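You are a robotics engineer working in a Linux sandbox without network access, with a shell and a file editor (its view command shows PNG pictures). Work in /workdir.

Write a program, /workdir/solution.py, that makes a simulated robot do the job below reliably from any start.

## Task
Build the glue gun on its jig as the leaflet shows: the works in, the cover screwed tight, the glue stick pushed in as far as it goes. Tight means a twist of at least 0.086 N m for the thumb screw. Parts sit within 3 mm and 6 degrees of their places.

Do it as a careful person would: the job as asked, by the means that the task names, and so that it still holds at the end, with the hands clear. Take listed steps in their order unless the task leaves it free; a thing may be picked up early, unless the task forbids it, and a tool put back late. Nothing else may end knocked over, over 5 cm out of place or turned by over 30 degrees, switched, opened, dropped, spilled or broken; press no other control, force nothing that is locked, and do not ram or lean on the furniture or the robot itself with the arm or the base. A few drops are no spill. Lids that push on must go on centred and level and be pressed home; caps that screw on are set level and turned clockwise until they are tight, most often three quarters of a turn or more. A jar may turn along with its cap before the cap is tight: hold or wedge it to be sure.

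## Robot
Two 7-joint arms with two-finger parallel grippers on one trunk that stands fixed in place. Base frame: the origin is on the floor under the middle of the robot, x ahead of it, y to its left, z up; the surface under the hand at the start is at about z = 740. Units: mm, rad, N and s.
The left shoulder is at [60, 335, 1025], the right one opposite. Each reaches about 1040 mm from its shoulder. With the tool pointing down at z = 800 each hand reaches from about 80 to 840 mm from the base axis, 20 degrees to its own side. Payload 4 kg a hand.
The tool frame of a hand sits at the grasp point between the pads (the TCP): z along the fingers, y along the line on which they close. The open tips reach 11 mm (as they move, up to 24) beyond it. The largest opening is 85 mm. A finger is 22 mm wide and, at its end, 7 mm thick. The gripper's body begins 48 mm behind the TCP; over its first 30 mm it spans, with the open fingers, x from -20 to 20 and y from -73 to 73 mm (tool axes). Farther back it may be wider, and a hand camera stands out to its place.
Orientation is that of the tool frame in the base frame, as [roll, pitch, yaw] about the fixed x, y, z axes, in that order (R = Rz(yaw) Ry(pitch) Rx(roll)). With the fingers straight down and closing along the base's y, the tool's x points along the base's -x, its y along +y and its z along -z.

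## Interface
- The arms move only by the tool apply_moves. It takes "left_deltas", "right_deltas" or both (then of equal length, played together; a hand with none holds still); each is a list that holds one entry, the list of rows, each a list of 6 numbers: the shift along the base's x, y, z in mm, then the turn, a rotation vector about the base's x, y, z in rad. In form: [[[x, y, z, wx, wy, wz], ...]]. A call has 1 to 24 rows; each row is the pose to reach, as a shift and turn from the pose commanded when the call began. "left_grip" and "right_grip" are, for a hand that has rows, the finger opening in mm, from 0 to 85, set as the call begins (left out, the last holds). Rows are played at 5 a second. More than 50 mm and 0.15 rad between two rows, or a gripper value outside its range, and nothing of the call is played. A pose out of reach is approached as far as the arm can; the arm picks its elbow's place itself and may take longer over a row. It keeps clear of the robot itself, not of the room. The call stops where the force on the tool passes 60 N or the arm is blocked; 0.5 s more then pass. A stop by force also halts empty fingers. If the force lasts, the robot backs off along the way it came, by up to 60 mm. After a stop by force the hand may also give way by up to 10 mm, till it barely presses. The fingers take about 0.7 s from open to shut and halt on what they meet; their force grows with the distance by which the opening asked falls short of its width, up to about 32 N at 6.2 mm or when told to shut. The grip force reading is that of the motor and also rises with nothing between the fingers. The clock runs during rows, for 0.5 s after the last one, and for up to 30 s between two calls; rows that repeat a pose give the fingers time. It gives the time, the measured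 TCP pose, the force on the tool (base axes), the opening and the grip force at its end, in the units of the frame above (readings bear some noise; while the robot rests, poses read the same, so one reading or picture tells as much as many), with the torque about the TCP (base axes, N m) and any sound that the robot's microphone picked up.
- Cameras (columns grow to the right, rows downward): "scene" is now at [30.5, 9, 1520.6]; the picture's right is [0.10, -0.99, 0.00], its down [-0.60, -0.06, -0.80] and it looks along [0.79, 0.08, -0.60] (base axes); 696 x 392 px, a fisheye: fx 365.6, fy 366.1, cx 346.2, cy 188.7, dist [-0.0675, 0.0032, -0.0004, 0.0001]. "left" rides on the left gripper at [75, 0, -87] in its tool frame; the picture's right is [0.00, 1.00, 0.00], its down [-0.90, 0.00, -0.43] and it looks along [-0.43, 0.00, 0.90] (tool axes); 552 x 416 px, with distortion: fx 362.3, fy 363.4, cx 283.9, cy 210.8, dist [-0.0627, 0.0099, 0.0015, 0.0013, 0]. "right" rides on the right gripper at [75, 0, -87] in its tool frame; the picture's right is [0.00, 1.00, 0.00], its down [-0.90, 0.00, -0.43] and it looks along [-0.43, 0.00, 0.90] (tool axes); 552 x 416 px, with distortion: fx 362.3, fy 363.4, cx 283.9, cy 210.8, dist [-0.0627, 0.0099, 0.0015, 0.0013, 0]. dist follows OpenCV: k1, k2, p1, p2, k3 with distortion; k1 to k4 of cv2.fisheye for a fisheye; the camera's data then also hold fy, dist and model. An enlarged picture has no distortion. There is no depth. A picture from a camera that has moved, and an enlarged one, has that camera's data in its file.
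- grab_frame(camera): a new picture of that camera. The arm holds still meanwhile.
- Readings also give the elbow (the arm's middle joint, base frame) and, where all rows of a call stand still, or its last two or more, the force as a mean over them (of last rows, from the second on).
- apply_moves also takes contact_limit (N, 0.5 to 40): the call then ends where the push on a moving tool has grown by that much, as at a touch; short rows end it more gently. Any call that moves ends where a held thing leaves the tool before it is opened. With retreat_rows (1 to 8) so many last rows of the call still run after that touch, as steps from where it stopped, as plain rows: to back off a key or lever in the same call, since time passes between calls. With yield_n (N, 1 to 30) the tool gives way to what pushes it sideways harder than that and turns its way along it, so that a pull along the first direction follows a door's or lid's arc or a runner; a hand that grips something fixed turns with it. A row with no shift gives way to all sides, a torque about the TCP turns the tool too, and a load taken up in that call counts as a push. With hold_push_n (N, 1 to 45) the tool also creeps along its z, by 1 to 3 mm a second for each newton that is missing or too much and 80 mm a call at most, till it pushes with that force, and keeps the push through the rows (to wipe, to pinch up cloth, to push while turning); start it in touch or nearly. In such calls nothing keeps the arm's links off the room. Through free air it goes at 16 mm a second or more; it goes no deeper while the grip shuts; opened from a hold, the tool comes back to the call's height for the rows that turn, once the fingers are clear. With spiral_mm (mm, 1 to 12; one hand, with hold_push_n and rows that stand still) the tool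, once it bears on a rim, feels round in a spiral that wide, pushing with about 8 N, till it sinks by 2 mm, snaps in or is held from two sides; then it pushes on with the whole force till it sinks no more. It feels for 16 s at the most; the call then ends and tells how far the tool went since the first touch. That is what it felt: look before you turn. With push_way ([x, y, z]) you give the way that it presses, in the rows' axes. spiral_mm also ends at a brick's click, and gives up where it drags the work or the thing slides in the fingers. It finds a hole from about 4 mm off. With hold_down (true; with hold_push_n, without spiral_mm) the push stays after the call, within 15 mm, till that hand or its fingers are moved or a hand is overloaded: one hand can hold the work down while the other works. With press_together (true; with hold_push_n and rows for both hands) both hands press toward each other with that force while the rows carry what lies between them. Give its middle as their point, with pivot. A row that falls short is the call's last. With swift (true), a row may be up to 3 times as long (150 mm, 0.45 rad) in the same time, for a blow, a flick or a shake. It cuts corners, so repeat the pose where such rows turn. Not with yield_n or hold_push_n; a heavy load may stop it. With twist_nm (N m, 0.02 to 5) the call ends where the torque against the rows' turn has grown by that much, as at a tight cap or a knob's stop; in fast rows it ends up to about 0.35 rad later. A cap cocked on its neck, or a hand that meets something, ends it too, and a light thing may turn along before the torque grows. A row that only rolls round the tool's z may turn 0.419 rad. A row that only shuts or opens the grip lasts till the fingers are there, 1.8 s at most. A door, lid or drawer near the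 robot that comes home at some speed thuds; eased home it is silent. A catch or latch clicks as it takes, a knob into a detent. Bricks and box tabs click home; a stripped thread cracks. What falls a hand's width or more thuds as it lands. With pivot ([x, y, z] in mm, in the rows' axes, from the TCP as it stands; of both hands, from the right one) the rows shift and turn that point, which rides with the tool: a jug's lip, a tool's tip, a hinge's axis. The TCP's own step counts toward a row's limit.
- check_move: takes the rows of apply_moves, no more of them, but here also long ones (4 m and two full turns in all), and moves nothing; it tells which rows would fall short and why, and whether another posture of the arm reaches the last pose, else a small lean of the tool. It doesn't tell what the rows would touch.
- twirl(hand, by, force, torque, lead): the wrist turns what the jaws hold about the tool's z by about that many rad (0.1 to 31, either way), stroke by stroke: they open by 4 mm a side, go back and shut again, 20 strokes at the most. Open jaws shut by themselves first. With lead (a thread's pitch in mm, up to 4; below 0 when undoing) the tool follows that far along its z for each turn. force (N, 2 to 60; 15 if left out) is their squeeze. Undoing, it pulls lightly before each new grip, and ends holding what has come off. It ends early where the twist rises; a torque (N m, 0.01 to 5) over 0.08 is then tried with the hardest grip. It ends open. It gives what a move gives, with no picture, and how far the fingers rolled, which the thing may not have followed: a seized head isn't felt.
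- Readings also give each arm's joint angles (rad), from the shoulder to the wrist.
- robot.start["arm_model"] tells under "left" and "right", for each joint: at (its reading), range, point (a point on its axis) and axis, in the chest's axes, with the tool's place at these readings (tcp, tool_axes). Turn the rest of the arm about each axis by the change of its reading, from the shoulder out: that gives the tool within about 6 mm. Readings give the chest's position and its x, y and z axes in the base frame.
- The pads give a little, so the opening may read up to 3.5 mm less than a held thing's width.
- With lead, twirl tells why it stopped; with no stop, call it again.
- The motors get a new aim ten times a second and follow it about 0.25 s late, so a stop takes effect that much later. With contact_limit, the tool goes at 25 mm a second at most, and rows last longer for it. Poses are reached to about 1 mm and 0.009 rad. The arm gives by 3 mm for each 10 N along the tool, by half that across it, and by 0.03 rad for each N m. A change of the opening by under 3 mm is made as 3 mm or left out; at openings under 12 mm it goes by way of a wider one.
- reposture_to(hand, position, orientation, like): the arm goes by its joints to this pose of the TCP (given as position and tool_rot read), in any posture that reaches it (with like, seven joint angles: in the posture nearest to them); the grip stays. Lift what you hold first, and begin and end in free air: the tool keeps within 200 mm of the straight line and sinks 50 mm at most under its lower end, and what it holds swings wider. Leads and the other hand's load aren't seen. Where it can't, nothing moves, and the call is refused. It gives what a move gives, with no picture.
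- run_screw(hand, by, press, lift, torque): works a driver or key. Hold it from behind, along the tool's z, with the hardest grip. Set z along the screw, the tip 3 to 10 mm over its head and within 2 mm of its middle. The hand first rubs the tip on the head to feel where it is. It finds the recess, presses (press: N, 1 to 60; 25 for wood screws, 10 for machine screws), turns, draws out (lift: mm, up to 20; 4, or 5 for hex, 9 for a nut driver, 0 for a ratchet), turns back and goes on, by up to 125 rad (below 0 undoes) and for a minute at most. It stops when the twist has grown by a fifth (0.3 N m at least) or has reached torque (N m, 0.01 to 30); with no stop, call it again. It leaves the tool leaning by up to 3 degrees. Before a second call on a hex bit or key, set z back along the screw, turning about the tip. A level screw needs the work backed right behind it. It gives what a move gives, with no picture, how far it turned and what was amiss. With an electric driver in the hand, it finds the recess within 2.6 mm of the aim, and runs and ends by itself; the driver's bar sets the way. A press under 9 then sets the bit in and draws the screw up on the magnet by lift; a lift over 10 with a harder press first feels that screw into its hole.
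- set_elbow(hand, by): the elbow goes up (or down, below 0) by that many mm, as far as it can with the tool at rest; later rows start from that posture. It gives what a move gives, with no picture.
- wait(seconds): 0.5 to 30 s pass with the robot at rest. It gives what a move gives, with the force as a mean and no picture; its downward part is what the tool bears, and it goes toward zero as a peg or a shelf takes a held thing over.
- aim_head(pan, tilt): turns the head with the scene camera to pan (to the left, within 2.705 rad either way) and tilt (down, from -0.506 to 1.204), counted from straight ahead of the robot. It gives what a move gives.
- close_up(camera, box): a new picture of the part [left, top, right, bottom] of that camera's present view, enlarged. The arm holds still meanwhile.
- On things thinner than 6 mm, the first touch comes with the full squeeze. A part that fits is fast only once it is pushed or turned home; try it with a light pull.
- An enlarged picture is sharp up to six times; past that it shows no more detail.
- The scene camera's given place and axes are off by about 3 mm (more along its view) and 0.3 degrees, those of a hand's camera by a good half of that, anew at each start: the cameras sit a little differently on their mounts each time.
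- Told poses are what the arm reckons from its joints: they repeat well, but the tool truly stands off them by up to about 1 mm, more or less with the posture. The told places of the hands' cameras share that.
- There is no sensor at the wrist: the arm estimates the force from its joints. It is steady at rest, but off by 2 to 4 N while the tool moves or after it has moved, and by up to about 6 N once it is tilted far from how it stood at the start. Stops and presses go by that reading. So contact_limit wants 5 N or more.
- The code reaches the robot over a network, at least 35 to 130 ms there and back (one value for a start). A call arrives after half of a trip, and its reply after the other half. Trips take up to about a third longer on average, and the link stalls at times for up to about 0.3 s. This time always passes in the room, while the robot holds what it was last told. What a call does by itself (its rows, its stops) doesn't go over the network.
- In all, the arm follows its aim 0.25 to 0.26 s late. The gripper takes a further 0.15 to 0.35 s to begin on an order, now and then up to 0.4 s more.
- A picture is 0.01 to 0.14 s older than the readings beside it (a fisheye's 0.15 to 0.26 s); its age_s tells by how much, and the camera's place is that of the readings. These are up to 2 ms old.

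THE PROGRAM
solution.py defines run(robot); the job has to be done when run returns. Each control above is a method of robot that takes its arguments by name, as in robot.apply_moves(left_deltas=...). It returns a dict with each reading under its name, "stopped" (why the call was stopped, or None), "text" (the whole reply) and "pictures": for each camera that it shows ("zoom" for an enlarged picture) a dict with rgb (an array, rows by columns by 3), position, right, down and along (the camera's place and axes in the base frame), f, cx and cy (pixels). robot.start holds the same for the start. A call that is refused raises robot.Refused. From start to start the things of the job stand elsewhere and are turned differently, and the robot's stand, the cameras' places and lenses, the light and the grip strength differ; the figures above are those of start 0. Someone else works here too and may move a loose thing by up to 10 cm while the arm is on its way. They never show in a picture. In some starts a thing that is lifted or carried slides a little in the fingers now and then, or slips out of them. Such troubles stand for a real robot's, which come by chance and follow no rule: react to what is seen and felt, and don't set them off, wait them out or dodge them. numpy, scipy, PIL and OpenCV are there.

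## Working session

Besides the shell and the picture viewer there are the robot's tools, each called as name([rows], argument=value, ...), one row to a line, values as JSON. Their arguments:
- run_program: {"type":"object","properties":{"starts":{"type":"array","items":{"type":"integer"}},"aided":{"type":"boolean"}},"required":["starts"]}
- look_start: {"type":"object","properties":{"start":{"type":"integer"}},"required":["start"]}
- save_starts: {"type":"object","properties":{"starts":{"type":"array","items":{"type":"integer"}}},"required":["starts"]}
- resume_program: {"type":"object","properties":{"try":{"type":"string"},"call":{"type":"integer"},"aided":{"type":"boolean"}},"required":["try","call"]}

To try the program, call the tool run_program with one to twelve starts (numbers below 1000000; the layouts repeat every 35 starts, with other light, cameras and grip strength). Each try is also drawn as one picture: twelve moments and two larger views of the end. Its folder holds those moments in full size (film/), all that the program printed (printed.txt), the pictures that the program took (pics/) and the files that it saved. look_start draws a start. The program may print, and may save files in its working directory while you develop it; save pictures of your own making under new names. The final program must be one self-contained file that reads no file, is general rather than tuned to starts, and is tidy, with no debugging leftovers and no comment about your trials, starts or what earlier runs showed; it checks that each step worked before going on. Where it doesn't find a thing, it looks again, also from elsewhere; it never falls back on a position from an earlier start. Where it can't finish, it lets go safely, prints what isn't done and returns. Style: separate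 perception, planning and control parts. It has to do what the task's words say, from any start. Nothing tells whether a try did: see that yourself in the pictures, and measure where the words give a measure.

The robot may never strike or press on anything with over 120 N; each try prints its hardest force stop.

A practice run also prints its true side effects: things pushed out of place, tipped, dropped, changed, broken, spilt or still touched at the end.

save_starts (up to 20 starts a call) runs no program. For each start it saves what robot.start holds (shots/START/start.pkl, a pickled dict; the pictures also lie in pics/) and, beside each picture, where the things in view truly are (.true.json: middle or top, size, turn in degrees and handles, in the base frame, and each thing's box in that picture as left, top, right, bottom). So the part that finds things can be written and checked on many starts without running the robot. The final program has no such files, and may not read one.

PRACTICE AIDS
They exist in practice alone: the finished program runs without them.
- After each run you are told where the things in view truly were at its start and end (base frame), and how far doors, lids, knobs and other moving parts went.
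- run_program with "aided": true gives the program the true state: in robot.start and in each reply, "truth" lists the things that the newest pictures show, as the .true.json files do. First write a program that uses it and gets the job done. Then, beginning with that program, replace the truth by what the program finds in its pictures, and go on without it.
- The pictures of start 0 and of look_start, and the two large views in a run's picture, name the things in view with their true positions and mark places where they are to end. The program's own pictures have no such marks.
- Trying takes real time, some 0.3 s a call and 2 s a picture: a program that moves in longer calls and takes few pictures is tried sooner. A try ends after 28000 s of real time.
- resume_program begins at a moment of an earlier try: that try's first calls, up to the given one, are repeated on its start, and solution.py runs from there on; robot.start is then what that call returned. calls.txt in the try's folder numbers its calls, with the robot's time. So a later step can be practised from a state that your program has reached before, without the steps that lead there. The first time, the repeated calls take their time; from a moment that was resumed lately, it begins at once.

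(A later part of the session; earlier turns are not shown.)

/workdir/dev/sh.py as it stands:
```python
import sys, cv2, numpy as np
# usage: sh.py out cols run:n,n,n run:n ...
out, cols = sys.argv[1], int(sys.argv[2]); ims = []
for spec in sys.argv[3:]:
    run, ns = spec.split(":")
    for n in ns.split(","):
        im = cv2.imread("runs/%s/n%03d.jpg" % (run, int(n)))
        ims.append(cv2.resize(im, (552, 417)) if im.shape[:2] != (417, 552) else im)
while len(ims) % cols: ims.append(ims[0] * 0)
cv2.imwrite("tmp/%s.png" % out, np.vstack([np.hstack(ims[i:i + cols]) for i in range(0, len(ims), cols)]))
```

```bash
cd /workdir && sed -n 160,222p runs/053_start85/log.txt | cut -c1-220; python dev/sh.py a 3 053_start85:65,66,91,92,97,98
```

```text
 790 c387    feel again 2 True [ 0.8 -1.2  1.6]
 792 c388     at [ 50.2 -73.1  84.5] F [ 0.1  0.7 -2.9] 
 798 c392   anchor housing (0.72 750.16) [ 1.2 -1.  -0.2] rise 0.13 
 798 c392   measure cell ok (0.85 0.87 False) at [ 616.4 -129.6  765.7] moved [ 0.2 -0.3 -0.3] up (1.00 0.00 0.00) (n61 n62)
 798 c392   error cell ([ 0.3  0.2 -0.3] [0. 0. 0.]) 
 798 c392 == the cover
 807 c396   measure cover ok (0.49 0.38 True) at [ 615.2 -329.2  756. ] moved [ 0.4 -0.1  0.3] up (0.00 -0.00 1.00) (n63 n64)
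 817 c400   anchor housing (0.71 729.49) [-1.6  0.4  0. ] rise 0.21 
 817 c400   measure sleeve ok (0.64 1.14 False) at [689.2 -51.9 766.8] moved [-1.6  0.5 -0.1] up (0.00 -0.00 1.00) (n65 n66)
 817 c400   error sleeve ([ 0.1  0.2 -0.1] [0.  0.  0.9]) 
 825 c404   anchor housing (0.71 396.96) [0.6 0.3 0.1] rise -0.16 
 825 c404   measure heater ok (0.72 1.03 False) at [690.   -2.5 766.6] moved [ 0.8 -0.5 -0.1] up (-0.00 0.00 1.00) (n67 n68)
 825 c404   error heater ([ 0.4  0.2 -0.3] [ 0.   0.  -0.4]) 
 835 c409   anchor housing (0.60 432.85) [ 0.2 -0.2 -0.1] rise -0.38 
 835 c409   measure guide ok (0.72 0.63 False) at [ 689.4 -133.3  767. ] moved [ 0.2 -0.1 -0.2] up (-0.00 -0.00 1.00) (n69 n70)
 835 c409   error guide ([0.1 0.  0.1] [ 0.  -0.   0.6]) 
 843 c413   anchor housing (0.64 533.11) [-0.3 -0.2 -0. ] rise 0.09 
 843 c413   measure carriage ok (0.83 0.92 False) at [689.4 -82.9 766.7] moved [-0.3 -0.2 -0.2] up (-0.00 0.00 1.00) (n71 n72)
 843 c413   error carriage ([-0.5  0.1 -0.2] [-0.  -0.  -0.1]) 
 850 c417   anchor housing (0.67 801.03) [-0.2  0.3 -0.1] rise 0.46 
 850 c417   measure pilot light ok (0.72 0.72 False) at [ 667.9 -102.8  770.2] moved [-0.1  0.2 -0.1] up (0.00 -0.00 1.00) (n73 n74)
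 850 c417   error pilot light ([ 0.2 -0.1 -0.1] [ 0.  -0.  -0.7]) 
 857 c421   anchor housing (0.65 633.34) [-0.  -0.1  0. ] rise -0.13 
 857 c421   measure switch ok (0.70 0.87 False) at [ 665.4 -126.5  770.9] moved [-0.3 -0.2 -0.8] up (-0.00 -0.00 1.00) (n75 n76)
 857 c421   error switch ([ 0.4  0.5 -0.1] [ 0.  -0.  -0.2]) 
 865 c425   anchor housing (0.60 514.96) [-1.1 -0.5 -0. ] rise 0.55 
 865 c425   measure trigger ok (0.53 0.88 True) at [635.9 -80.9 765. ] moved [-0.8 -0.5  0.4] up (-0.02 0.05 1.00) (n77 n78)
 865 c425   error trigger ([-0.   0.3  0.3] [2.8 0.9 1.4]) 
 887 c429   anchor housing (0.69 443.18) [1.3 0.2 0. ] rise -0.29 
 887 c429   measure charging module ok (0.72 0.57 False) at [ 567.3 -138.   765.6] moved [ 1.1  0.1 -0.2] up (0.00 -0.00 1.00) (n79 n80)
 887 c429   error charging module ([ 0.3 -0.1 -0.3] [ 0.   0.  -0.4]) 
 895 c433   anchor housing (0.64 556.41) [ 0.3 -1.6 -0.1] rise -0.14 
 895 c433   measure cell ok (0.74 0.76 False) at [ 616.4 -129.1  768.8] moved [1.  0.4 3.1] up (1.00 0.00 0.00) (n81 n82)
 895 c433   error cell ([-1.6  1.1  2.9] [-0. -0. -0.]) 
 895 c433  press
 909 c436     at [ 48.8 -70.6  47.9] F [-0.9  1.5  0.3] stop
 911 c437     at [ 48.7 -70.7  47.9] F [-1.1  1.3  0.3] stop
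 911 c437    feel again 2 True [-1.1  1.3  0.3]
 913 c438     at [ 48.6 -71.3  84.2] F [-0.5 -1.3 -2.2] 
 919 c442   anchor housing (0.63 597.63) [1.2 1.6 0.3] rise -0.30 
 919 c442   measure cell ok (0.79 0.88 False) at [ 617.  -129.7  765.2] moved [ 0.3 -0.2 -0.8] up (1.00 -0.00 0.00) (n83 n84)
 919 c442   error cell ([ 0.2  0.3 -0.8] [0.  0.  0.1]) 
 930 c446   measure cover ok (0.50 0.58 True) at [ 615.  -328.7  755.3] moved [-0.2  0.5 -0.3] up (-0.00 -0.00 1.00) (n85 n86)
 930 c446  plan cover (right 42.50 final 2.65 9 9) 0.2s
 955 c453  pick ((0.80 411.30) (1.55 0.32)) width 42.30 
 956 c454    ! apply_moves stopped in row 4 (right hand): the held thing left the tool; the commanded pose is now the measured one ()
 956 c454   TRAVEL SHORT right [ -3.  -79.2  14.7  -0.1  -0.    0.3] goal [ 631.4 -195.8  828.2] [544.1 -30.3  47.2  36. ] roll 2.18
 956 c454  LAY DOWN 29.70
 964 c460   measure cover NOTFOUND (0.25 0.38 True) at [ 620.6 -228.3  759.6] moved [0. 0. 0.] up (0.00 0.00 1.00) (n87 n88)
 977 c464 find_large cover ([ 616. -303.  765.] [ 615. -303.  766.] [ 621. -308.  756.])
 977 c467 find_large right board ([ 636. -325.  752.] [ 636. -325.  752.] [ 636. -325.  752.])
 977 c470 find_large left board ([627. 160. 748.] [627. 160. 748.] [628. 160. 748.])
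 977 c472 find_large leaflet ([873. -86. 872.] [869. -89. 872.])
 977 c493 find_parts ((stick [ 744. -325.  768.] (271 50 49)) (screw 1 [ 584. -215.  752.] (72 9 9)) (screw 2 [ 471. -342.  748.] (68 9 9)) (screw 3 [ 703. -203.  752.] (61 9 9)))
1014 c497   measure cover ok (0.68 0.55 False) at [ 617.1 -302.8  765.2] moved [ 1.4  0.3 -0.3] up (0.00 -0.11 0.99) (n89 n90)
1024 c501   anchor housing (0.67 639.38) [-0.9  1.   0.2] rise -0.11 
1024 c501   measure sleeve ok (0.62 0.88 False) at [690.2 -51.3 766.7] moved [-0.9  0.9 -0.1] up (0.00 0.00 1.00) (n91 n92)
1024 c501   error sleeve ([ 0.2  0.3 -0.2] [ -0.    0.  -88.7]) 
1024 c501  plan sleeve NONE 1.8s
1024 c501  plan sleeve NONE 3.4s
1024 c501  SCOOP None
1035 c505   anchor housing (0.65 581.99) [0.2 0.1 0. ] rise -0.12 
1035 c505   measure sleeve ok (0.63 0.85 False) at [690.4 -51.2 766.7] moved [ 0.1  0.1 -0. ] up (0.00 0.00 1.00) (n93 n94)
```

View /workdir/tmp/a.png

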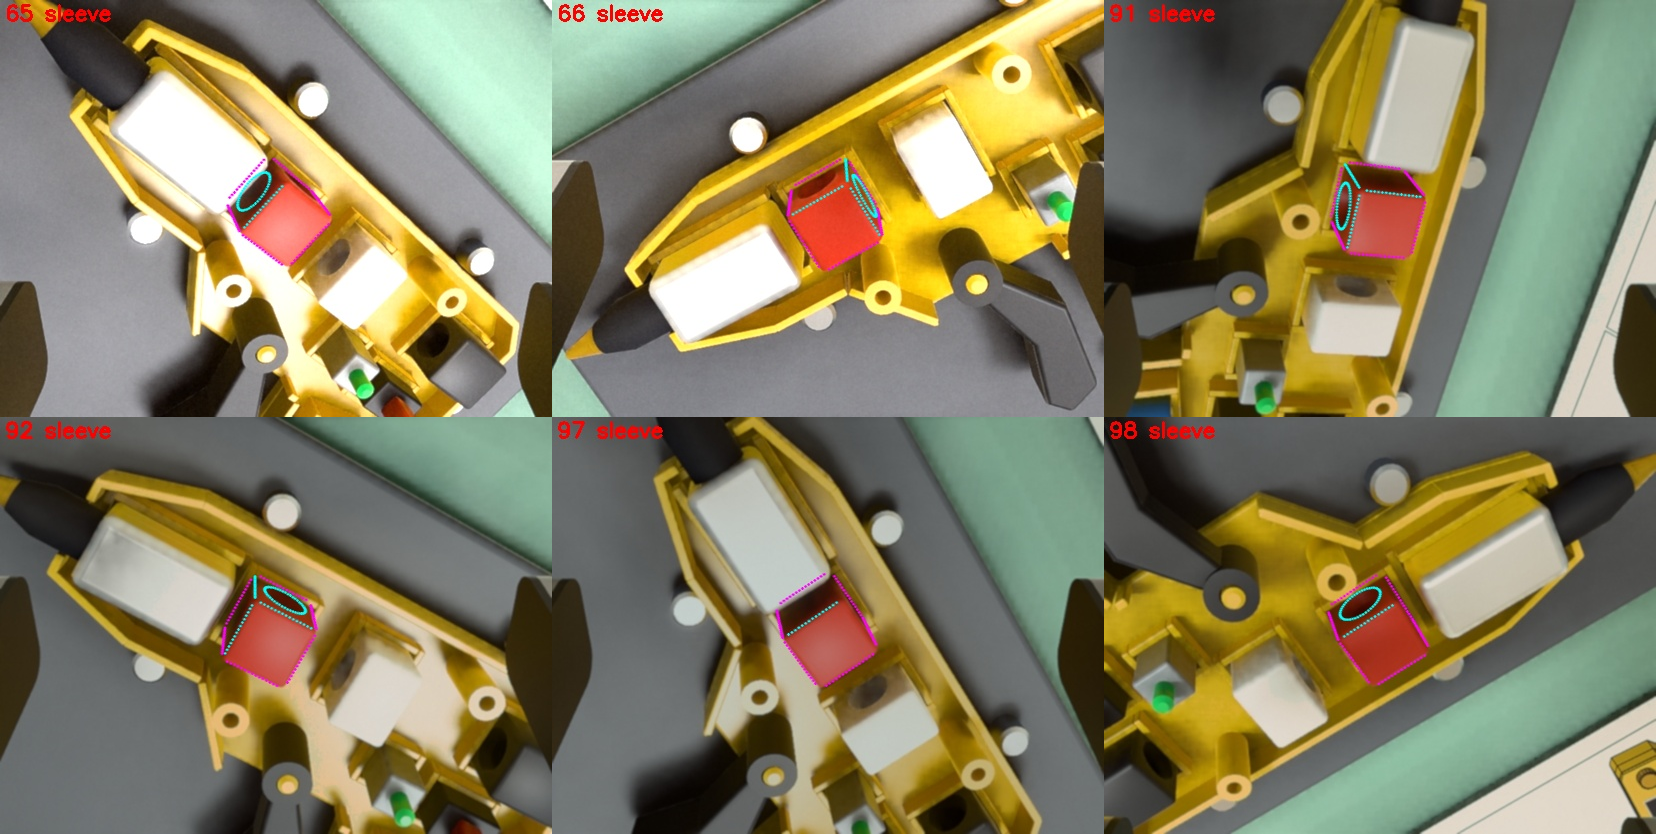

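```bash
cd /workdir && sed -n 9,46p runs/053_start85/log.txt | cut -c1-200; python dev/sh.py a 3 053_start85:0,1,2,3,4,5; cat src/30_vision*
```

```text
  57 c50 find_parts ((sleeve [629. 208. 758.] (107)) (heater [734. 189. 758.] (119 36 31)) (guide [649. 105. 758.] (98 13 11)) (carriage [721.  60. 748.] (64 18 15)) (pilot light [573. 213. 761.] (52 
  57 c50 == the sleeve
 108 c54   measure sleeve ok (0.65 1.00 False) at [629.4 207.3 758.5] moved [ 0.8 -0.9  0.5] up (0.00 -0.00 1.00) (n0 n1)
 108 c54  plan sleeve (left 18 final 1.69 9 10) 1.0s
 118 c59  pick ((0.85 55.50) (0.74 0.52)) width 17.90 
 124 c62   held ((0.75 32.88) (0.79 35.84)) [-0.5 -0.7  0.1 -0.3 -0.4  1.3] n2
 124 c62   anchor housing (0.77 492.44) [ 1.  -0.3 -0. ] rise 0.75 
 128 c64   lower 5.56 xy [ 1.  -0.9  0.1 -0.6 -0.1] F [ 0.  -1.2  7.8]
 129 c65   peck 2 toward camera -2.0 aside 0.0 ray 42.74
 134 c68    feel again 2 True [ 1.4 -0.5 -1.2]
 134 c68   lower 5.56 xy [ 3.   0.   0.2 -0.1 -0.1] F [ 1.4 -0.5 -1.2]
 135 c69   peck 3 toward camera 2.0 aside -0.0 ray 42.74
 140 c72    feel again 2 True [0.9 1.1 0. ]
 140 c72   lower 5.46 xy [-1.6 -0.5  0.2 -0.1 -0.1] F [0.9 1.1 0. ]
 140 c73   peck 4 toward camera -1.0 aside -1.0 ray 42.74
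 145 c76    feel again 2 False [-2.4  1.6  7.1]
 145 c76   lower 5.46 xy [ 2.2 -0.1  0.1 -0.6 -0.1] F [-2.4  1.6  7.1]
 146 c77   peck 5 toward camera -1.0 aside 1.0 ray 42.74
 150 c80    feel again 2 False [-1.8  1.5  5.3]
 150 c80   lower 5.26 xy [ 2.2 -1.4  0.2 -0.5 -0. ] F [-1.8  1.5  5.3]
 151 c81   peck 6 toward camera 1.0 aside -2.0 ray 42.74
 153 c83   lower 5.46 xy [-0.3  1.3  0.2 -0.5 -0. ] F [ 0.8 -0.3 -0.8]
 154 c84   peck 7 toward camera 1.0 aside 2.0 ray 42.74
 158 c87    feel again 2 False [-0.3 -0.2  6.2]
 158 c87   lower 5.16 xy [-0.1 -2.7 -0.3 -0.4 -0.1] F [-0.3 -0.2  6.2]
 160 c88   peck 8 toward camera 3.0 aside -0.0 ray 42.74
 162 c90   lower 5.26 xy [-1.8 -0.9 -0.2 -0.2  0. ] F [-1.8 -0.6  6.6]
 163 c91   peck 9 toward camera -1.0 aside -2.0 ray 42.74
 165 c93   lower 5.56 xy [ 2.2  1.  -0.  -0.4 -0. ] F [-2.5 -0.1  7.6]
 168 c96   held ((0.77 35.24) (0.79 35.89)) [ 0.1  0.   0.2 -0.  -0.3  0.4] n3
 168 c96   anchor housing (0.75 469.08) [-0.8 -0.2  0.1] rise 1.55 
 172 c98   lower 5.27 xy [ 1.2 -1.  -0.  -0.8  0. ] F [-0.3  0.9  6.8]
 173 c99   peck 2 toward camera 1.0 aside -0.0 ray 42.39
 175 c101   lower -0.13 xy [-0.4 -0.4  0.  -0.2 -0.1] F [-0.1  1.4  2.6]
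 184 c107   anchor housing (0.58 628.87) [0.1 0.5 0.3] rise 0.33 
 184 c107   measure sleeve ok (0.74 1.20 False) at [689.8 -51.5 766.9] moved [0.5 0.7 0.1] up (-0.00 0.00 -1.00) (n4 n5)
 184 c107   error sleeve ([ 0.2  0.3 -0. ] [ 0. -0.  1.]) 
 184 c107 == the heater
# ======================================================================================
# Perception: pictures, and fitting models to them
# ======================================================================================

LINEAR = ((np.arange(256) / 255) ** 2.2).astype(np.float32)
NEAR_REACHES = (2, 1.5, 1, 1, 0.6, 0.4, 0.3)
FAR_REACHES = (4, 3, *NEAR_REACHES)


def camera_pose(picture):
    u, _, v = np.linalg.svd(np.array([picture[k] for k in ("right", "down", "along")]).T)
    return pose(u @ v, picture["position"])


def light_of(rgb, gain):
    """The linear light in a picture; where red is clipped, it is guessed from the other two."""
    light = LINEAR[rgb] * np.float32(gain)
    red, green, blue = np.moveaxis(light, -1, 0)
    guess = green * np.clip(green / (blue + 1e-4), 1, 2.2) ** 0.6
    light[..., 0] = np.where(rgb[..., 0] > 250, np.maximum(red, guess), red)
    return light


class View:
    """An enlarged picture, the pose of its camera, and the things that stand in its way."""

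    def __init__(self, picture, correction, gain):
        self.pose = correction @ camera_pose(picture)
        self.focal, self.middle = picture["f"], np.array([picture["cx"], picture["cy"]])
        self.light = cv2.GaussianBlur(light_of(picture["rgb"], gain), (0, 0), 0.6)
        self.size = np.array(self.light.shape[1::-1])
        self.blockers = []

    @property
    def eye(self):
        return self.pose[:3, 3]

    def project(self, points):
        local = (points - self.eye) @ self.pose[:3, :3]
        return self.middle + self.focal * local[..., :2] / np.maximum(local[..., 2:], 1.0)

    def cast(self, place, height):
        """The point at a height that a place in the picture shows."""
        ray = self.pose[:3, :3] @ np.r_[(place - self.middle) / self.focal, 1]
        return self.eye + ray * (height - self.eye[2]) / min(ray[2], -1e-3)

    def pixel(self, point):
        """The size of a pixel at a point, in mm."""
        return np.linalg.norm(point - self.eye) / self.focal

    def off_centre(self, point):
        return abs(self.project(point) / self.size - 0.5).max()

    def frames(self, points):
        place = self.project(points)
        return ((place > 3) & (place < self.size - 4)).all(-1)

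    def sees(self, points, others=()):
        seen = self.frames(points)
        for shape, T, margin in (*self.blockers, *others):
            back = inverse(T)
            seen[seen] = ~shape.hides(apply(back, points[seen]), apply(back, self.eye), margin)
        return seen

    def sample(self, image, points):
        place = self.project(points).astype(np.float32)
        return cv2.remap(image, place[..., 0], place[..., 1], cv2.INTER_LINEAR,
                         borderMode=cv2.BORDER_REPLICATE)


class Trace:
    """The edge points of a shape that a view shows."""

    def __init__(self, view, shape, T, others=()):
        index, points, side, outline = shape.contour(apply(inverse(T), view.eye),
                                                     lambda p: view.frames(apply(T, p)))
        seen = view.sees(apply(T, points), others)
        edge = shape.edge[index[seen]]
        self.view, self.outline, self.owner = view, outline[seen], shape.owner[edge]
        self.points, self.side = apply(T, points[seen]), side[seen] @ T[:3, :3].T
        self.along, self.length = unit(shape.span[edge]) @ T[:3, :3].T, shape.lengths[edge]
        self.pixel = view.pixel(self.points.mean(0) if len(edge) else T[:3, 3])

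    def edges(self, reach):
        """Offset (mm, outward) and contrast of the likeliest edge within reach of each point."""
        reach = max(reach, 1.5 * self.pixel)
        step = max(self.pixel / 2, reach / 24)
        count = int(np.ceil(reach / step))
        offsets = step * np.arange(-count - 6, count + 7)
        line = self.points[:, None] + self.side[:, None] * offsets[:, None]
        beside = 2 * step * self.along[:, None]
        profile = np.mean([self.view.sample(self.view.light, line + k * beside)
                           for k in range(-2, 3)], axis=0)
        slope = gaussian_filter1d(profile, 1.6, axis=1, order=1)
        level = gaussian_filter1d(profile, 4.0, axis=1) + 0.004
        sharp = np.linalg.norm(slope, axis=2)[:, 5:-5]
        contrast = 230 * np.linalg.norm(slope * level ** -0.55, axis=2)[:, 6:-6]
        before, here, after = sharp[:, :-2], sharp[:, 1:-1], sharp[:, 2:]
        offsets = offsets[6:-6]
        peak = (here > before) & (here >= after)
        merit = np.sqrt(contrast) * np.exp(-(offsets / reach) ** 2) * peak
        best = np.arange(len(merit)), merit.argmax(1)
        bend = np.minimum(before - 2 * here + after, -1e-9)[best]
        offset = offsets[best[1]] + np.clip((before - after)[best] / bend, -1, 1) * step / 2
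        return offset, np.where(merit[best] > 0, contrast[best], 0)


def fit(shapes, T, views, spread, reaches, others=(), slack=0.0, axes=np.eye(3)):
    """Refine the pose T, known to within spread, until the model's edges lie on the pictured ones.

    shapes is one shape, or one for each view. Each view may be off by slack on its own.
    spread holds three shifts and three turns, along and about the axes.
    """
    shapes = shapes if isinstance(shapes, list) else [shapes] * len(views)
    root = np.kron(np.eye(2), axes) / spread
    prior, start = root @ root.T, T
    own, play = [np.zeros(6) for _ in views], np.repeat([slack, slack / 300], 3) ** 2
    for reach in reaches:
        normal, pull, parts = prior.copy(), prior @ difference(start, T), []
        for shape, view, offset in zip(shapes, views, own):
            trace = Trace(view, shape, nudged(T, offset), others)
            A, b = np.zeros((6, 6)), np.zeros(6)
            if len(trace.points) > 5:
                error, contrast = trace.edges(reach)
                noise = 0.05 + 0.3 * trace.pixel
                weight = np.minimum(contrast / 15, 1) / (1 + (error / max(reach / 3, noise)) ** 2)
                weight *= np.where(trace.outline, 1, 0.4)
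                weight *= np.where(trace.side[:, 2] < -0.2, 0.5, 1)
                J = np.c_[trace.side, np.cross(trace.points - T[:3, 3], trace.side)]
                weighted = J.T * weight / (8 * noise ** 2)
                H = weighted @ J
                loosen = np.linalg.inv(np.eye(6) + H * play)
                A, b = loosen @ H, loosen @ (weighted @ error + H @ offset)
            normal, pull = normal + A, pull + b
            parts.append((A, b))
        step = np.linalg.solve(normal, pull)
        own = [play * (b - A @ step) for A, b in parts]
        T = nudged(T, step)
    return T
```

View /workdir/tmp/a.png

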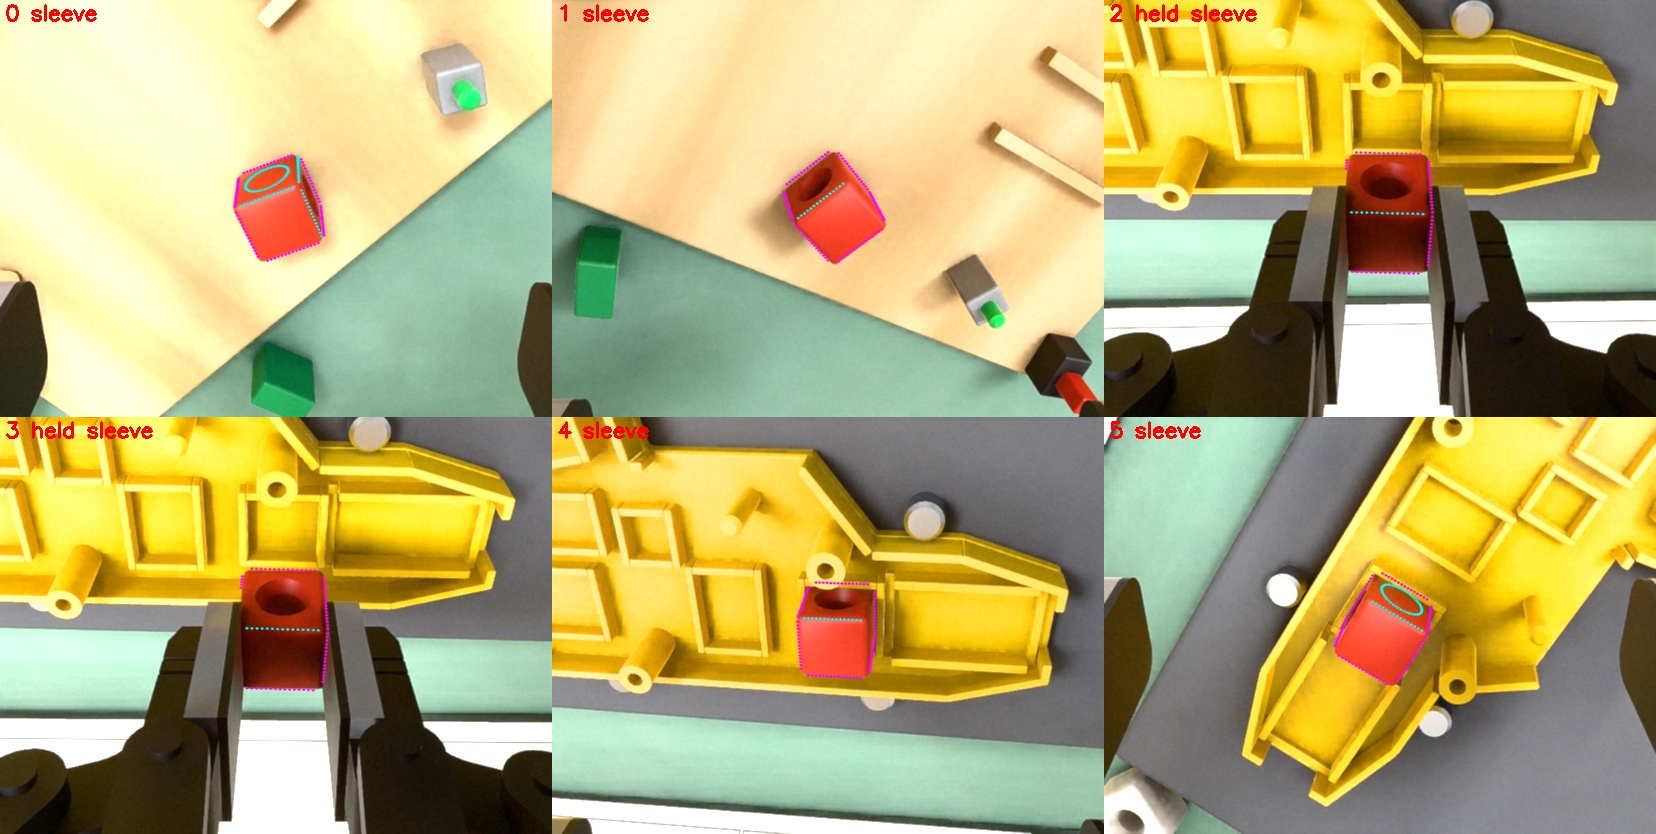

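```bash
cd /workdir && cat src/35_match*
```

```text
TABLE_TONE = (0.20, 0.36, 0.27)
# The ranges of each colour's redness, yellowness and lightness (logarithms, white-balanced).
COLOURS = {"black": ((-0.3, 0.7), (-0.4, 1.0), (-7.0, -2.9)),
           "red": ((1.5, 6.0), (0.5, 4.0), (-5.0, 0.0)),
           "blue": ((-4.0, -1.1), (-3.5, -1.3), (-4.0, 0.0)),
           "green": ((-6.0, -1.3), (-0.7, 2.5), (-5.0, 0.0)),
           "yellow": ((0.1, 1.0), (1.65, 6.0), (-4.0, 0.0)),
           "brass": ((-0.1, 1.2), (2.2, 6.0), (-4.6, -1.0)),
           "white": ((-0.2, 0.35), (-0.3, 0.8), (-1.8, 1.0)),
           "grey": ((-0.25, 0.4), (-0.3, 0.9), (-3.6, -1.3)),
           "steel": ((-0.25, 0.4), (-0.3, 1.0), (-2.6, 1.0)),
           "slate": ((-0.15, 0.1), (-0.3, 0.05), (-2.5, -1.8)),
           "wood": ((0.27, 0.75), (0.65, 1.45), (-2.2, -0.2)),
           "table": ((-0.9, -0.42), (-0.3, 0.3), (-3.6, -0.6))}
BACKDROP = ("table", "wood", "slate")


def white_balance(view, spot, extent):
    """The gain that gives its true colour to the bare table around a spot."""
    ticks = np.linspace(-1, 1, 15)
    points = spot + grid(ticks * extent[0], ticks * extent[1], 0)
    return np.array(TABLE_TONE) / np.median(view.sample(view.light, points), axis=(0, 1))


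def colour_maps(light):
    """How surely each pixel has each of the colours, from 0 to 1."""
    red, green, blue = np.moveaxis(np.log(light + 0.004), -1, 0)
    traits = red - green, (red + green) / 2 - blue, (red + green + blue) / 3
    fits = {name: np.exp(-sum(((trait - trait.clip(*limits)) / soft) ** 2
                              for trait, limits, soft in zip(traits, ranges, (0.15, 0.25, 0.35))))
            for name, ranges in COLOURS.items()}
    return {name: own / (1 + 2 * sum(fits[other] for other in BACKDROP if other != name))
            for name, own in fits.items()}


def edge_maps(light, directions):
    """How clearly an edge of each direction runs through each pixel."""
    tone = cv2.GaussianBlur((light + 0.004) ** 0.35, (0, 0), 0.6)
    dx, dy = (cv2.Sobel(tone, cv2.CV_32F, i, 1 - i) / 8 for i in (1, 0))
    maps = []
    for angle in np.arange(directions) * np.pi / directions:
        c, s = np.float32([np.cos(angle), np.sin(angle)])
        edge = np.linalg.norm(c * dx + s * dy, axis=2) - np.linalg.norm(c * dy - s * dx, axis=2)
        edge = np.maximum(edge, 0)
        edge *= edge / (cv2.dilate(edge, np.ones((5, 5))) + 1e-6)
        maps.append(edge / (edge + 0.012))
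    return maps


@lru_cache(maxsize=None)
def attitudes(kind, cell, leaning=False):
    """The ways in which a thing may lie, flat or leaning, that a map of such cells tells apart."""
    step, tips = np.clip(np.degrees(2.4 * cell / kind.shape.reach), 3, 15), kind.rests
    if leaning:
        step, rank = 16.0, np.arange(140)
        height, angle = 1 - (2 * rank + 1) / 140, rank * np.pi * (3 - np.sqrt(5))
        ups = np.c_[np.cos(angle), np.sin(angle)] * np.sqrt(1 - height ** 2)[:, None]
        tips = [tipped(np.r_[up, z], Z) for up, z in zip(ups, height)]
    kept, alike = [], np.zeros((0, 16))
    for tip, yaw in itertools.product(tips, np.arange(0, 360, step)):
        T = turn(Z, yaw) @ tip
        if not (alike @ T.ravel() > 2 + 2 * np.cos(np.radians(0.75 * step))).any():
            kept.append(T)
            alike = np.vstack([alike, (T @ kind.symmetries).reshape(-1, 16)])
    return kept


def leanings(T):
    """The ways in which a large thing that heads about as T does may lean on others."""
    return [turn(unit(axis), tilt) @ turn(Z, yaw) @ levelled(T) for tilt in (6, 12, 18, 25)
            for axis in circle(0 * Z, Z, 2, 3 + tilt // 2) for yaw in range(-8, 9, 4)]


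class Cues:
    """Coarse maps of a view's edges and colours, less the colours that known things explain."""

    DIRECTIONS, BORDER = 8, 40

    def __init__(self, view, spot, cell, known=()):
        self.view, self.cell = view, max(cell, view.pixel(spot))
        size = np.round(view.size * view.pixel(spot) / self.cell).astype(int)
        self.scale = size / view.size
        light = cv2.resize(view.light, tuple(size), interpolation=cv2.INTER_AREA)
        colours, free = colour_maps(light), np.ones(size[::-1], np.float32)
        for shape, T in known:
            patches = [(s.colour, s.corners, s.radius) for s in shape.solids]
            for colour, corners, radius in patches + [("black", m.outline, 0) for m in shape.marks]:
                hull = cv2.convexHull(np.round(self.place(apply(T, corners))).astype(np.int32))
                inside = cv2.fillConvexPoly(np.zeros_like(free), hull, 1)
                cv2.polylines(inside, [hull], True, 1, 1 + int(2 * (radius + 1) / self.cell))
                if colour not in BACKDROP:
                    free *= 1 - inside * np.minimum(4 * colours[colour], 1)
        self.colours = {name: colour * free for name, colour in colours.items()}
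        self.maps = np.pad(edge_maps(light, self.DIRECTIONS) + list(self.colours.values()),
                           ((0, 0), (self.BORDER,) * 2, (self.BORDER,) * 2))

    def place(self, points):
        return (self.view.project(points) + 0.5) * self.scale - 0.5

    def layer(self, colour):
        return self.DIRECTIONS + list(COLOURS).index(colour)

    def spots(self, kind, floor):
        """Scored points where the colours suit a thing."""
        shape, response = kind.shape, 0.0
        sigma = shape.reach / 2.5 / self.cell
        for colour, area in shape.areas.items():
            sureness = self.colours[colour] ** (2 if shape.reach > 60 else 1)
            near, far = (gaussian_filter(sureness, sigma * k, truncate=3) for k in (1, 2.5))
            expected = min(area / (2 * np.pi * (sigma * self.cell) ** 2), 1) / 3
            response += np.clip((near - far) / expected, -1, 1) + 0.1 * near
        peaks = (response == maximum_filter(response, int(2 * sigma) | 1)) & (response > 0.2)
        height = floor + min(shape.centre[2] - shape.bottom(np.eye(4)), 12)
        places = (np.argwhere(peaks)[:, ::-1] + 0.5) / self.scale - 0.5
        return list(zip(response[peaks], (self.view.cast(place, height) for place in places)))

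    def moves(self, point, shifts):
        """By how many cells the shifts move a point."""
        moves = np.round(self.place(point + shifts) - self.place(point))
        return moves.clip(-self.BORDER, self.BORDER).astype(int)

    def votes(self, shape, T, others=(), low=(0, 0), size=(1, 1)):
        """How well the shape at T matches, for a window of moves that begins at low."""
        trace = Trace(self.view, shape, T, others)
        places = self.place(trace.points)
        dx, dy = (self.place(trace.points + trace.along) - places).T
        lengths, rim = np.hypot(dx, dy) * trace.length * self.cell, trace.outline
        slopes = np.round(np.arctan2(dx, -dy) / np.pi * self.DIRECTIONS).astype(int)
        slopes %= self.DIRECTIONS
        tints = np.array([self.layer(s.colour) for s in shape.solids])[trace.owner[rim]]
        aside = (self.place(trace.points + trace.side * 1.5 * self.cell) - places)[rim]
        places = np.vstack([places, places[rim] - aside, places[rim] + aside])
        edges = np.where(rim, 1, 0.5) * lengths
        weights = np.r_[edges, 0.6 * lengths[rim], -0.3 * lengths[rim]].astype(np.float32)
        windows = sliding_window_view(self.maps, tuple(size[::-1]), axis=(1, 2))
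        corners = np.round(places).astype(int) + low + self.BORDER
        x, y = np.clip(corners, 0, np.array(windows.shape[2:0:-1]) - 1).T
        total = np.tensordot(weights, windows[np.r_[slopes, tints, tints], y, x], 1)
        return total - 0.3 * edges.sum() - 0.15 * lengths[rim].sum()


def match(kind, cues, spot, span, floors, turned, others=()):
    """Scored poses of a thing within span of a spot, its lowest point at one of the floors."""
    shape, cell, floor = kind.shape, cues[0].cell, np.mean(floors)
    ticks = np.arange(-span, span + cell / 2, cell)
    shifts = np.stack(np.meshgrid(ticks, ticks, np.subtract(floors, floor)), -1).reshape(-1, 3)
    windows = []
    for moves in (c.moves(spot, shifts) for c in cues):
        low, size = moves.min(0), np.ptp(moves, axis=0) + 1
        windows.append((low, size, (moves - low) @ (1, size[0])))
    found, best = [], []
    for T in turned:
        T = kind.resting(moved(T, spot - apply(T, shape.centre)), floor)
        votes = sum(c.votes(shape, T, others, low, size).take(index)
                    for c, (low, size, index) in zip(cues, windows))
        found.append((votes.max(), moved(T, shifts[votes.argmax()])))
    for score, T in sorted(found, key=lambda item: -item[0]):
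        if len(best) < 4 and all(gap(kind.nearest(T, other), other)[1] > 25 for _, other in best):
            best.append((score, T))
    return best


def refine(kind, T, views, span, degrees, rise, others=()):
    """Measure a thing that has shifted by up to span, and turned a little, from the pose T."""
    shape, centre = kind.shape, apply(T, kind.shape.centre)
    cell = np.clip(shape.reach / 90, 0.8, 1.5)
    count = int(np.radians(degrees) * shape.reach / (2 * cell) + 0.5)
    turned = [turn(Z, degrees * i / max(count, 1)) @ T for i in range(-count, count + 1)]
    cues = [Cues(view, centre, cell) for view in views]
    T = match(kind, cues, centre, span, [shape.bottom(T)], turned, others)[0][1]
    spread = (2, 2, rise, 1e-3, 1e-3, 3 / shape.reach)
    return fit(shape, T, views, spread, (3, *NEAR_REACHES), others, 0.3 * (len(views) - 1))


def evidence(shape, T, views, others=()):
    """The share of a shape's edges that the views show, and the length (mm) by which they win."""
    shown = length = 0.0
    for view in views:
        trace = Trace(view, shape, T, others)
        if len(trace.points) > 5:
            slack = 0.25 + 0.6 * trace.pixel
            error, contrast = trace.edges(2 * slack)
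            weights = np.where(trace.outline, 1, 0.5) * trace.length
            shown += weights @ (contrast / (contrast + 4) * np.exp(-(error / slack) ** 2 / 2))
            length += weights.sum()
    return shown / max(length, 1.0), shown - 0.3 * length


def mount_error(widths, views):
    """How a hand camera sits off its told place, from views of the pads in the tool's frame."""
    shapes, results = [pad_shape(width) for width in widths], []
    for guess in itertools.product((-2.5, 2.5), (-4, 0, 4), (-2.5, 2.5)):
        T = fit(shapes, shift(*guess), views, [3] * 3 + [0.002] * 3, (4, 3, 2, 2, 1.5, 1, 1, 0.5))
        results.append((sum(evidence(s, T, [view])[0] for s, view in zip(shapes, views)), T))
    share, T = max(results, key=lambda result: result[0])
    T = fit(shapes, shift(*T[:3, 3]), views, [3] * 3 + [0.002] * 3, (1, 0.5, 0.5, 0.3, 0.3))
    return inverse(T), share / len(views)
```

```bash
cd /workdir && grep -n "==" runs/053_start80/log.txt; grep -n "sleeve" runs/053_start80/log.txt | cut -c1-200 | head; awk '/== the glue stick/{f=1} f' runs/053_start80/log.txt | head -90 | cut -c1-190; ls runs/053_start80 | grep -v jpg
```

```text
1:   0 c0 == the survey of the table
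10:  57 c51 == the sleeve
24: 168 c82 == the heater
35: 221 c106 == the guide
45: 270 c127 == the carriage
56: 320 c150 == the pilot light
66: 364 c170 == the switch
76: 410 c191 == the trigger
86: 455 c210 == the charging module
96: 507 c231 == the cell
114: 579 c261 == the cover
161: 769 c340 == the screw 1
188:1028 c456 == the screw 2
213:1402 c623 == the screw 3
233:1604 c724 == the glue stick
298:1934 c849 == the glue stick
562:3853 c1992 == end
9:  57 c51 find_parts ((sleeve [766. 359. 749.] (103)) (heater [754. 194. 758.] (117 30 30)) (guide [645. 192. 758.] (107 14 11)) (carriage [765. 278. 758.] (65 17 17)) (pilot light [700. 314. 761.] (
10:  57 c51 == the sleeve
11: 110 c55   measure sleeve ok (0.73 0.96 False) at [768.4 360.1 748.9] moved [ 2.2  1.  -0.1] up (0.00 1.00 0.00) (n0 n1)
12: 110 c55  plan sleeve (left 18 final 12.03 55 35) 0.9s
22: 168 c82   measure sleeve ok (0.67 1.19 False) at [740.7  49.2 767.1] moved [-0.7 -0.1  1.2] up (-0.00 -0.00 -1.00) (n3 n4)
23: 168 c82   error sleeve ([0.1 0.5 0.2] [-0. -0. -0.]) 
117: 602 c269   measure sleeve ok (0.68 1.14 False) at [740.1  50.2 766.9] moved [-0.2  0.3 -0.1] up (-0.00 -0.00 -1.00) (n49 n50)
118: 602 c269   error sleeve ([0.1 0.3 0. ] [-0.  -0.   0.2]) 
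1604 c724 == the glue stick
1617 c729   measure stick ok (0.81 0.97 False) at [ 798.3 -224.4  763. ] moved [ 3.2  0.3 -4.5] up (0.00 -0.00 1.00) (n111 n112)
1617 c729  plan stick (right 7 final 4.26 17 9) 1.6s
1631 c735  pick ((0.79 105.94) (1.12 0.23)) width 6.70 
1639 c738   held ((0.79 80.16) (0.80 82.07)) [ 1.   0.2  0.2 -0.   0.2  0.1] n113
1639 c738   anchor cover (0.77 162.45) [ 0.3  1.2 -0.1] rise -0.06 
1653 c743    feel again 2 True [-0.3 -0.3 -1.2]
1655 c744   bear down left [ 0.  -0.1 -0.1  0.1 -0.2 -0. ] F [-11.1   2.4  24.8] tilt 11.92
1655 c744  thread
1657 c745     at [229.4  -0.1  36.5] F [ 0.  -0.3  0.7] 
1662 c746     at [177.2   1.4  36.1] F [-2.3 -7.5  1.5] 
1662 c746  drive
1663 c747     at [177.    1.4  35.9] F [-2.4 -7.2  1.7] 
1667 c748    ! apply_moves stopped in row 16 (right hand): the held thing left the tool; the commanded pose is now the measured one ()
1667 c748     at [123.8   0.6  38.5] F [-0.6  0.3  2.3] stop
1668 c749     at [123.8   0.6  38.5] F [-0.8  0.9  2.2] 
1671 c751     at [123.7   0.4  75.4] F [ 0.7  0.6 -0.2] 
1686 c758   anchor cover (0.72 427.13) [-0.1  1.6  1.5] rise -0.55 
1686 c758   measure stick ok (0.57 0.96 True) at [741.1 -83.5 764. ] moved [ 1.4  3.2 -1.9] up (0.00 0.00 1.00) (n114 n115)
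1686 c758   error stick ([75.6  0.6 -2.9] [ 0.  0. -0.]) 
1686 c758  plan stick (right 7 final 2.58 15 14) 0.9s
1715 c765    feel again 2 True [-0.6 -0.9 -2.5]
1717 c766   bear down left [ 0.   0.  -0.1  0.1 -0.2 -0.1] F [-12.6   2.3  25.2] tilt 11.80
1719 c767  drive
1720 c768     at [176.8   0.1  35.4] F [ 0.1 -0.5 -1.5] 
1728 c770     at [87.3  2.1 40.7] F [ -2.3 -12.6  10.6] 
1729 c771     at [87.7  1.8 40.7] F [ 1.6 -2.4  9. ] 
1733 c773     at [86.6 -0.1 72.5] F [1.9 0.1 1.8] 
1748 c780   anchor cover (0.75 479.52) [-0.1  0.3  0.1] rise -0.28 
1748 c780   measure stick ok (0.65 0.99 False) at [740.1 -81.6 763.8] moved [-0.9  1.8 -0.2] up (0.04 -0.00 1.00) (n116 n117)
1748 c780   error stick ([74.1 -0.4 -3.1] [ 0.   2.4 -0.8]) 
1748 c780  plan stick (right 7 final 2.93 17 15) 0.9s
1774 c787    feel again 2 True [-0.5 -0.1 -0.8]
1776 c788   bear down left [ 0.  -0.1 -0.1  0.1 -0.1  0. ] F [-10.9   2.7  24.1] tilt 11.75
1778 c789  drive
1780 c790     at [175.8  -0.4  34.7] F [ 1.3 -0.1  1.8] 
1788 c792     at [87.7  2.1 40.6] F [ -4.2 -14.3   9.8] 
1789 c793     at [88.1  1.9 40.5] F [ 0.8 -3.3  7.5] 
1792 c795     at [87.4  0.  72.3] F [ 0.7 -0.8  0.6] 
1808 c802   anchor cover (0.74 483.77) [-0.   0.2  0. ] rise -0.57 
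1808 c802   measure stick ok (0.61 0.98 False) at [739.5 -80.  763.9] moved [-0.6  1.6  0.1] up (0.00 0.00 1.00) (n118 n119)
1808 c802   error stick ([72.6 -1.  -3. ] [ 0.   0.  -1.6]) 
1808 c802  plan stick (right 7 final 2.59 15 15) 0.8s
1833 c809    feel again 2 True [ 0.  -2.2 -2.6]
1835 c810   bear down left [ 0.1 -0.1 -0.1 -0.  -0.2  0. ] F [-11.4   1.3  25. ] tilt 12.10
1837 c811  drive
1838 c812     at [173.7   0.   35.2] F [-0.6 -0.2 -0.2] 
1846 c814     at [87.8  1.9 40.8] F [ -4.2 -14.3   9.8] 
1847 c815     at [88.   1.7 40.8] F [ 0.7 -3.4  7.4] 
1853 c817     at [87.  -0.7 72.8] F [-0.4  0.4  1.2] 
1868 c824   anchor cover (0.72 475.68) [-0.1  0.1 -0. ] rise -0.49 
1868 c824   measure stick ok (0.61 0.98 False) at [739.1 -79.2 764.2] moved [-0.5  0.8  0.3] up (0.00 0.00 1.00) (n120 n121)
1868 c824   error stick ([71.9 -1.3 -2.7] [ 0.   0.  -1.8]) 
1868 c824  plan stick (right 7 final 2.56 15 15) 0.8s
1893 c831    feel again 2 True [-0.8 -0.9 -3. ]
1895 c832   bear down left [ 0.  -0.1 -0.1  0.1 -0.1  0. ] F [-12.5   2.   25. ] tilt 11.80
1897 c833  drive
1899 c834     at [172.5  -0.1  35.4] F [-0.6  0.   0.9] 
1906 c836     at [87.9  1.1 40.8] F [-1.  -2.9  1.9] stop
1908 c837     at [87.5  1.7 41.1] F [ -4.9 -13.3   4.5] 
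1908 c837    feel again 3 False [ -4.9 -13.3   4.5]
1909 c838     at [87.8  1.7 40.9] F [-0.9 -2.8  2.1] 
1912 c840     at [87.1  1.7 77.7] F [ 0.6 -0.4  0.2] 
1922 c843 TROUBLE the stick does not go home
1934 c849   anchor cover (0.47 332.46) [-0.1  2.1  0.7] rise -2.70 n122
1934 c849 == the glue stick
1941 c853   anchor cover (0.55 274.31) [-0.2 -0.1 -0.1] rise -3.56 
1941 c853   measure stick ok (0.61 0.81 False) at [741.  -72.9 770.8] moved [0.7 4.1 6.6] up (-0.00 0.00 1.00) (n123 n124)
1941 c853   error stick ([67.7 -0.1  3.9] [-0. -0. -1.]) 
1941 c853  plan stick (right 7 final 2.87 14 14) 0.8s
1966 c860    feel again 2 True [-2.2 -1.1 -3.2]
1968 c861   bear down left [ 0.  -0.1 -0.1  0.  -0.1  0. ] F [-14.7   2.3  26.1] tilt 11.92
1970 c862  drive
1971 c863     at [169.4   0.1  34.4] F [ 0.2 -1.1  1.4] 
1978 c865     at [114.9   5.4  33.5] F [ 0.1 -3.6  1. ] stop
1979 c866     at [123.2   4.9  33.9] F [ 0.1 -0.9  0.2] 
1982 c868     at [123.8   5.6  71.6] F [-0.8 -0.7 -1.3] 
2000 c876   anchor cover (0.43 130.55) [5.7 5.  2.7] rise -0.34 n125
2000 c876   measure stick ok (0.59 0.68 True) at [747.3  -3.9 767.1] moved [ 6.2 69.  -3.7] up (0.00 -0.00 1.00) (n126 n127)
2000 c876   error stick ([3.8 0.  0.2] [ 0.  -0.   0.4]) 
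2000 c876  plan stick (right 7 final 3.52 15 14) 0.8s
2027 c883    feel again 2 True [-1.9 -1.5 -1.8]
2029 c884   bear down left [ 0.   0.  -0.1 -0.  -0.1  0. ] F [-12.8   1.4  24.6] tilt 11.98
2031 c885  drive
2032 c886     at [103.1  -5.2  32.8] F [-2.5 -1.   2.8] 
2034 c887     at [102.5  -4.8  31.5] F [-1.4 -1.2  2.3] stop
2037 c888     at [101.8  -4.4  31.7] F [-0.6 -1.4  1.7] stop
2038 c889     at [101.9  -5.   32. ] F [ 0.6 -2.4  0.9] 
2041 c891     at [101.3  -8.1  69.3] F [-1.7  0.   0. ] 
2056 c898   anchor cover (0.48 222.64) [-1.6  6.   2.2] rise -0.70 n128
calls.txt
film
film.png
log.txt
pics
printed.txt
rec.pkl
solution.py
state106.pkl
state127.pkl
state150.pkl
state170.pkl
state191.pkl
state210.pkl
state231.pkl
state261.pkl
state340.pkl
state456.pkl
state51.pkl
state623.pkl
state724.pkl
state82.pkl
trace.txt
```

```bash
cd /workdir && python dev/sh.py a 3 053_start80:113,114,115,116,117,118; grep -n -A0 -E "^ *(748|767|768|770|789|790)\b" runs/053_start80/calls.txt | cut -c1-300
```

```text
748:748 1667.5 s apply_moves
--
767:767 1719.2 s apply_moves
768:768 1720.4 s apply_moves
--
770:770 1728.2 s apply_moves
--
789:789 1778.5 s apply_moves
790:790 1780.1 s apply_moves
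```

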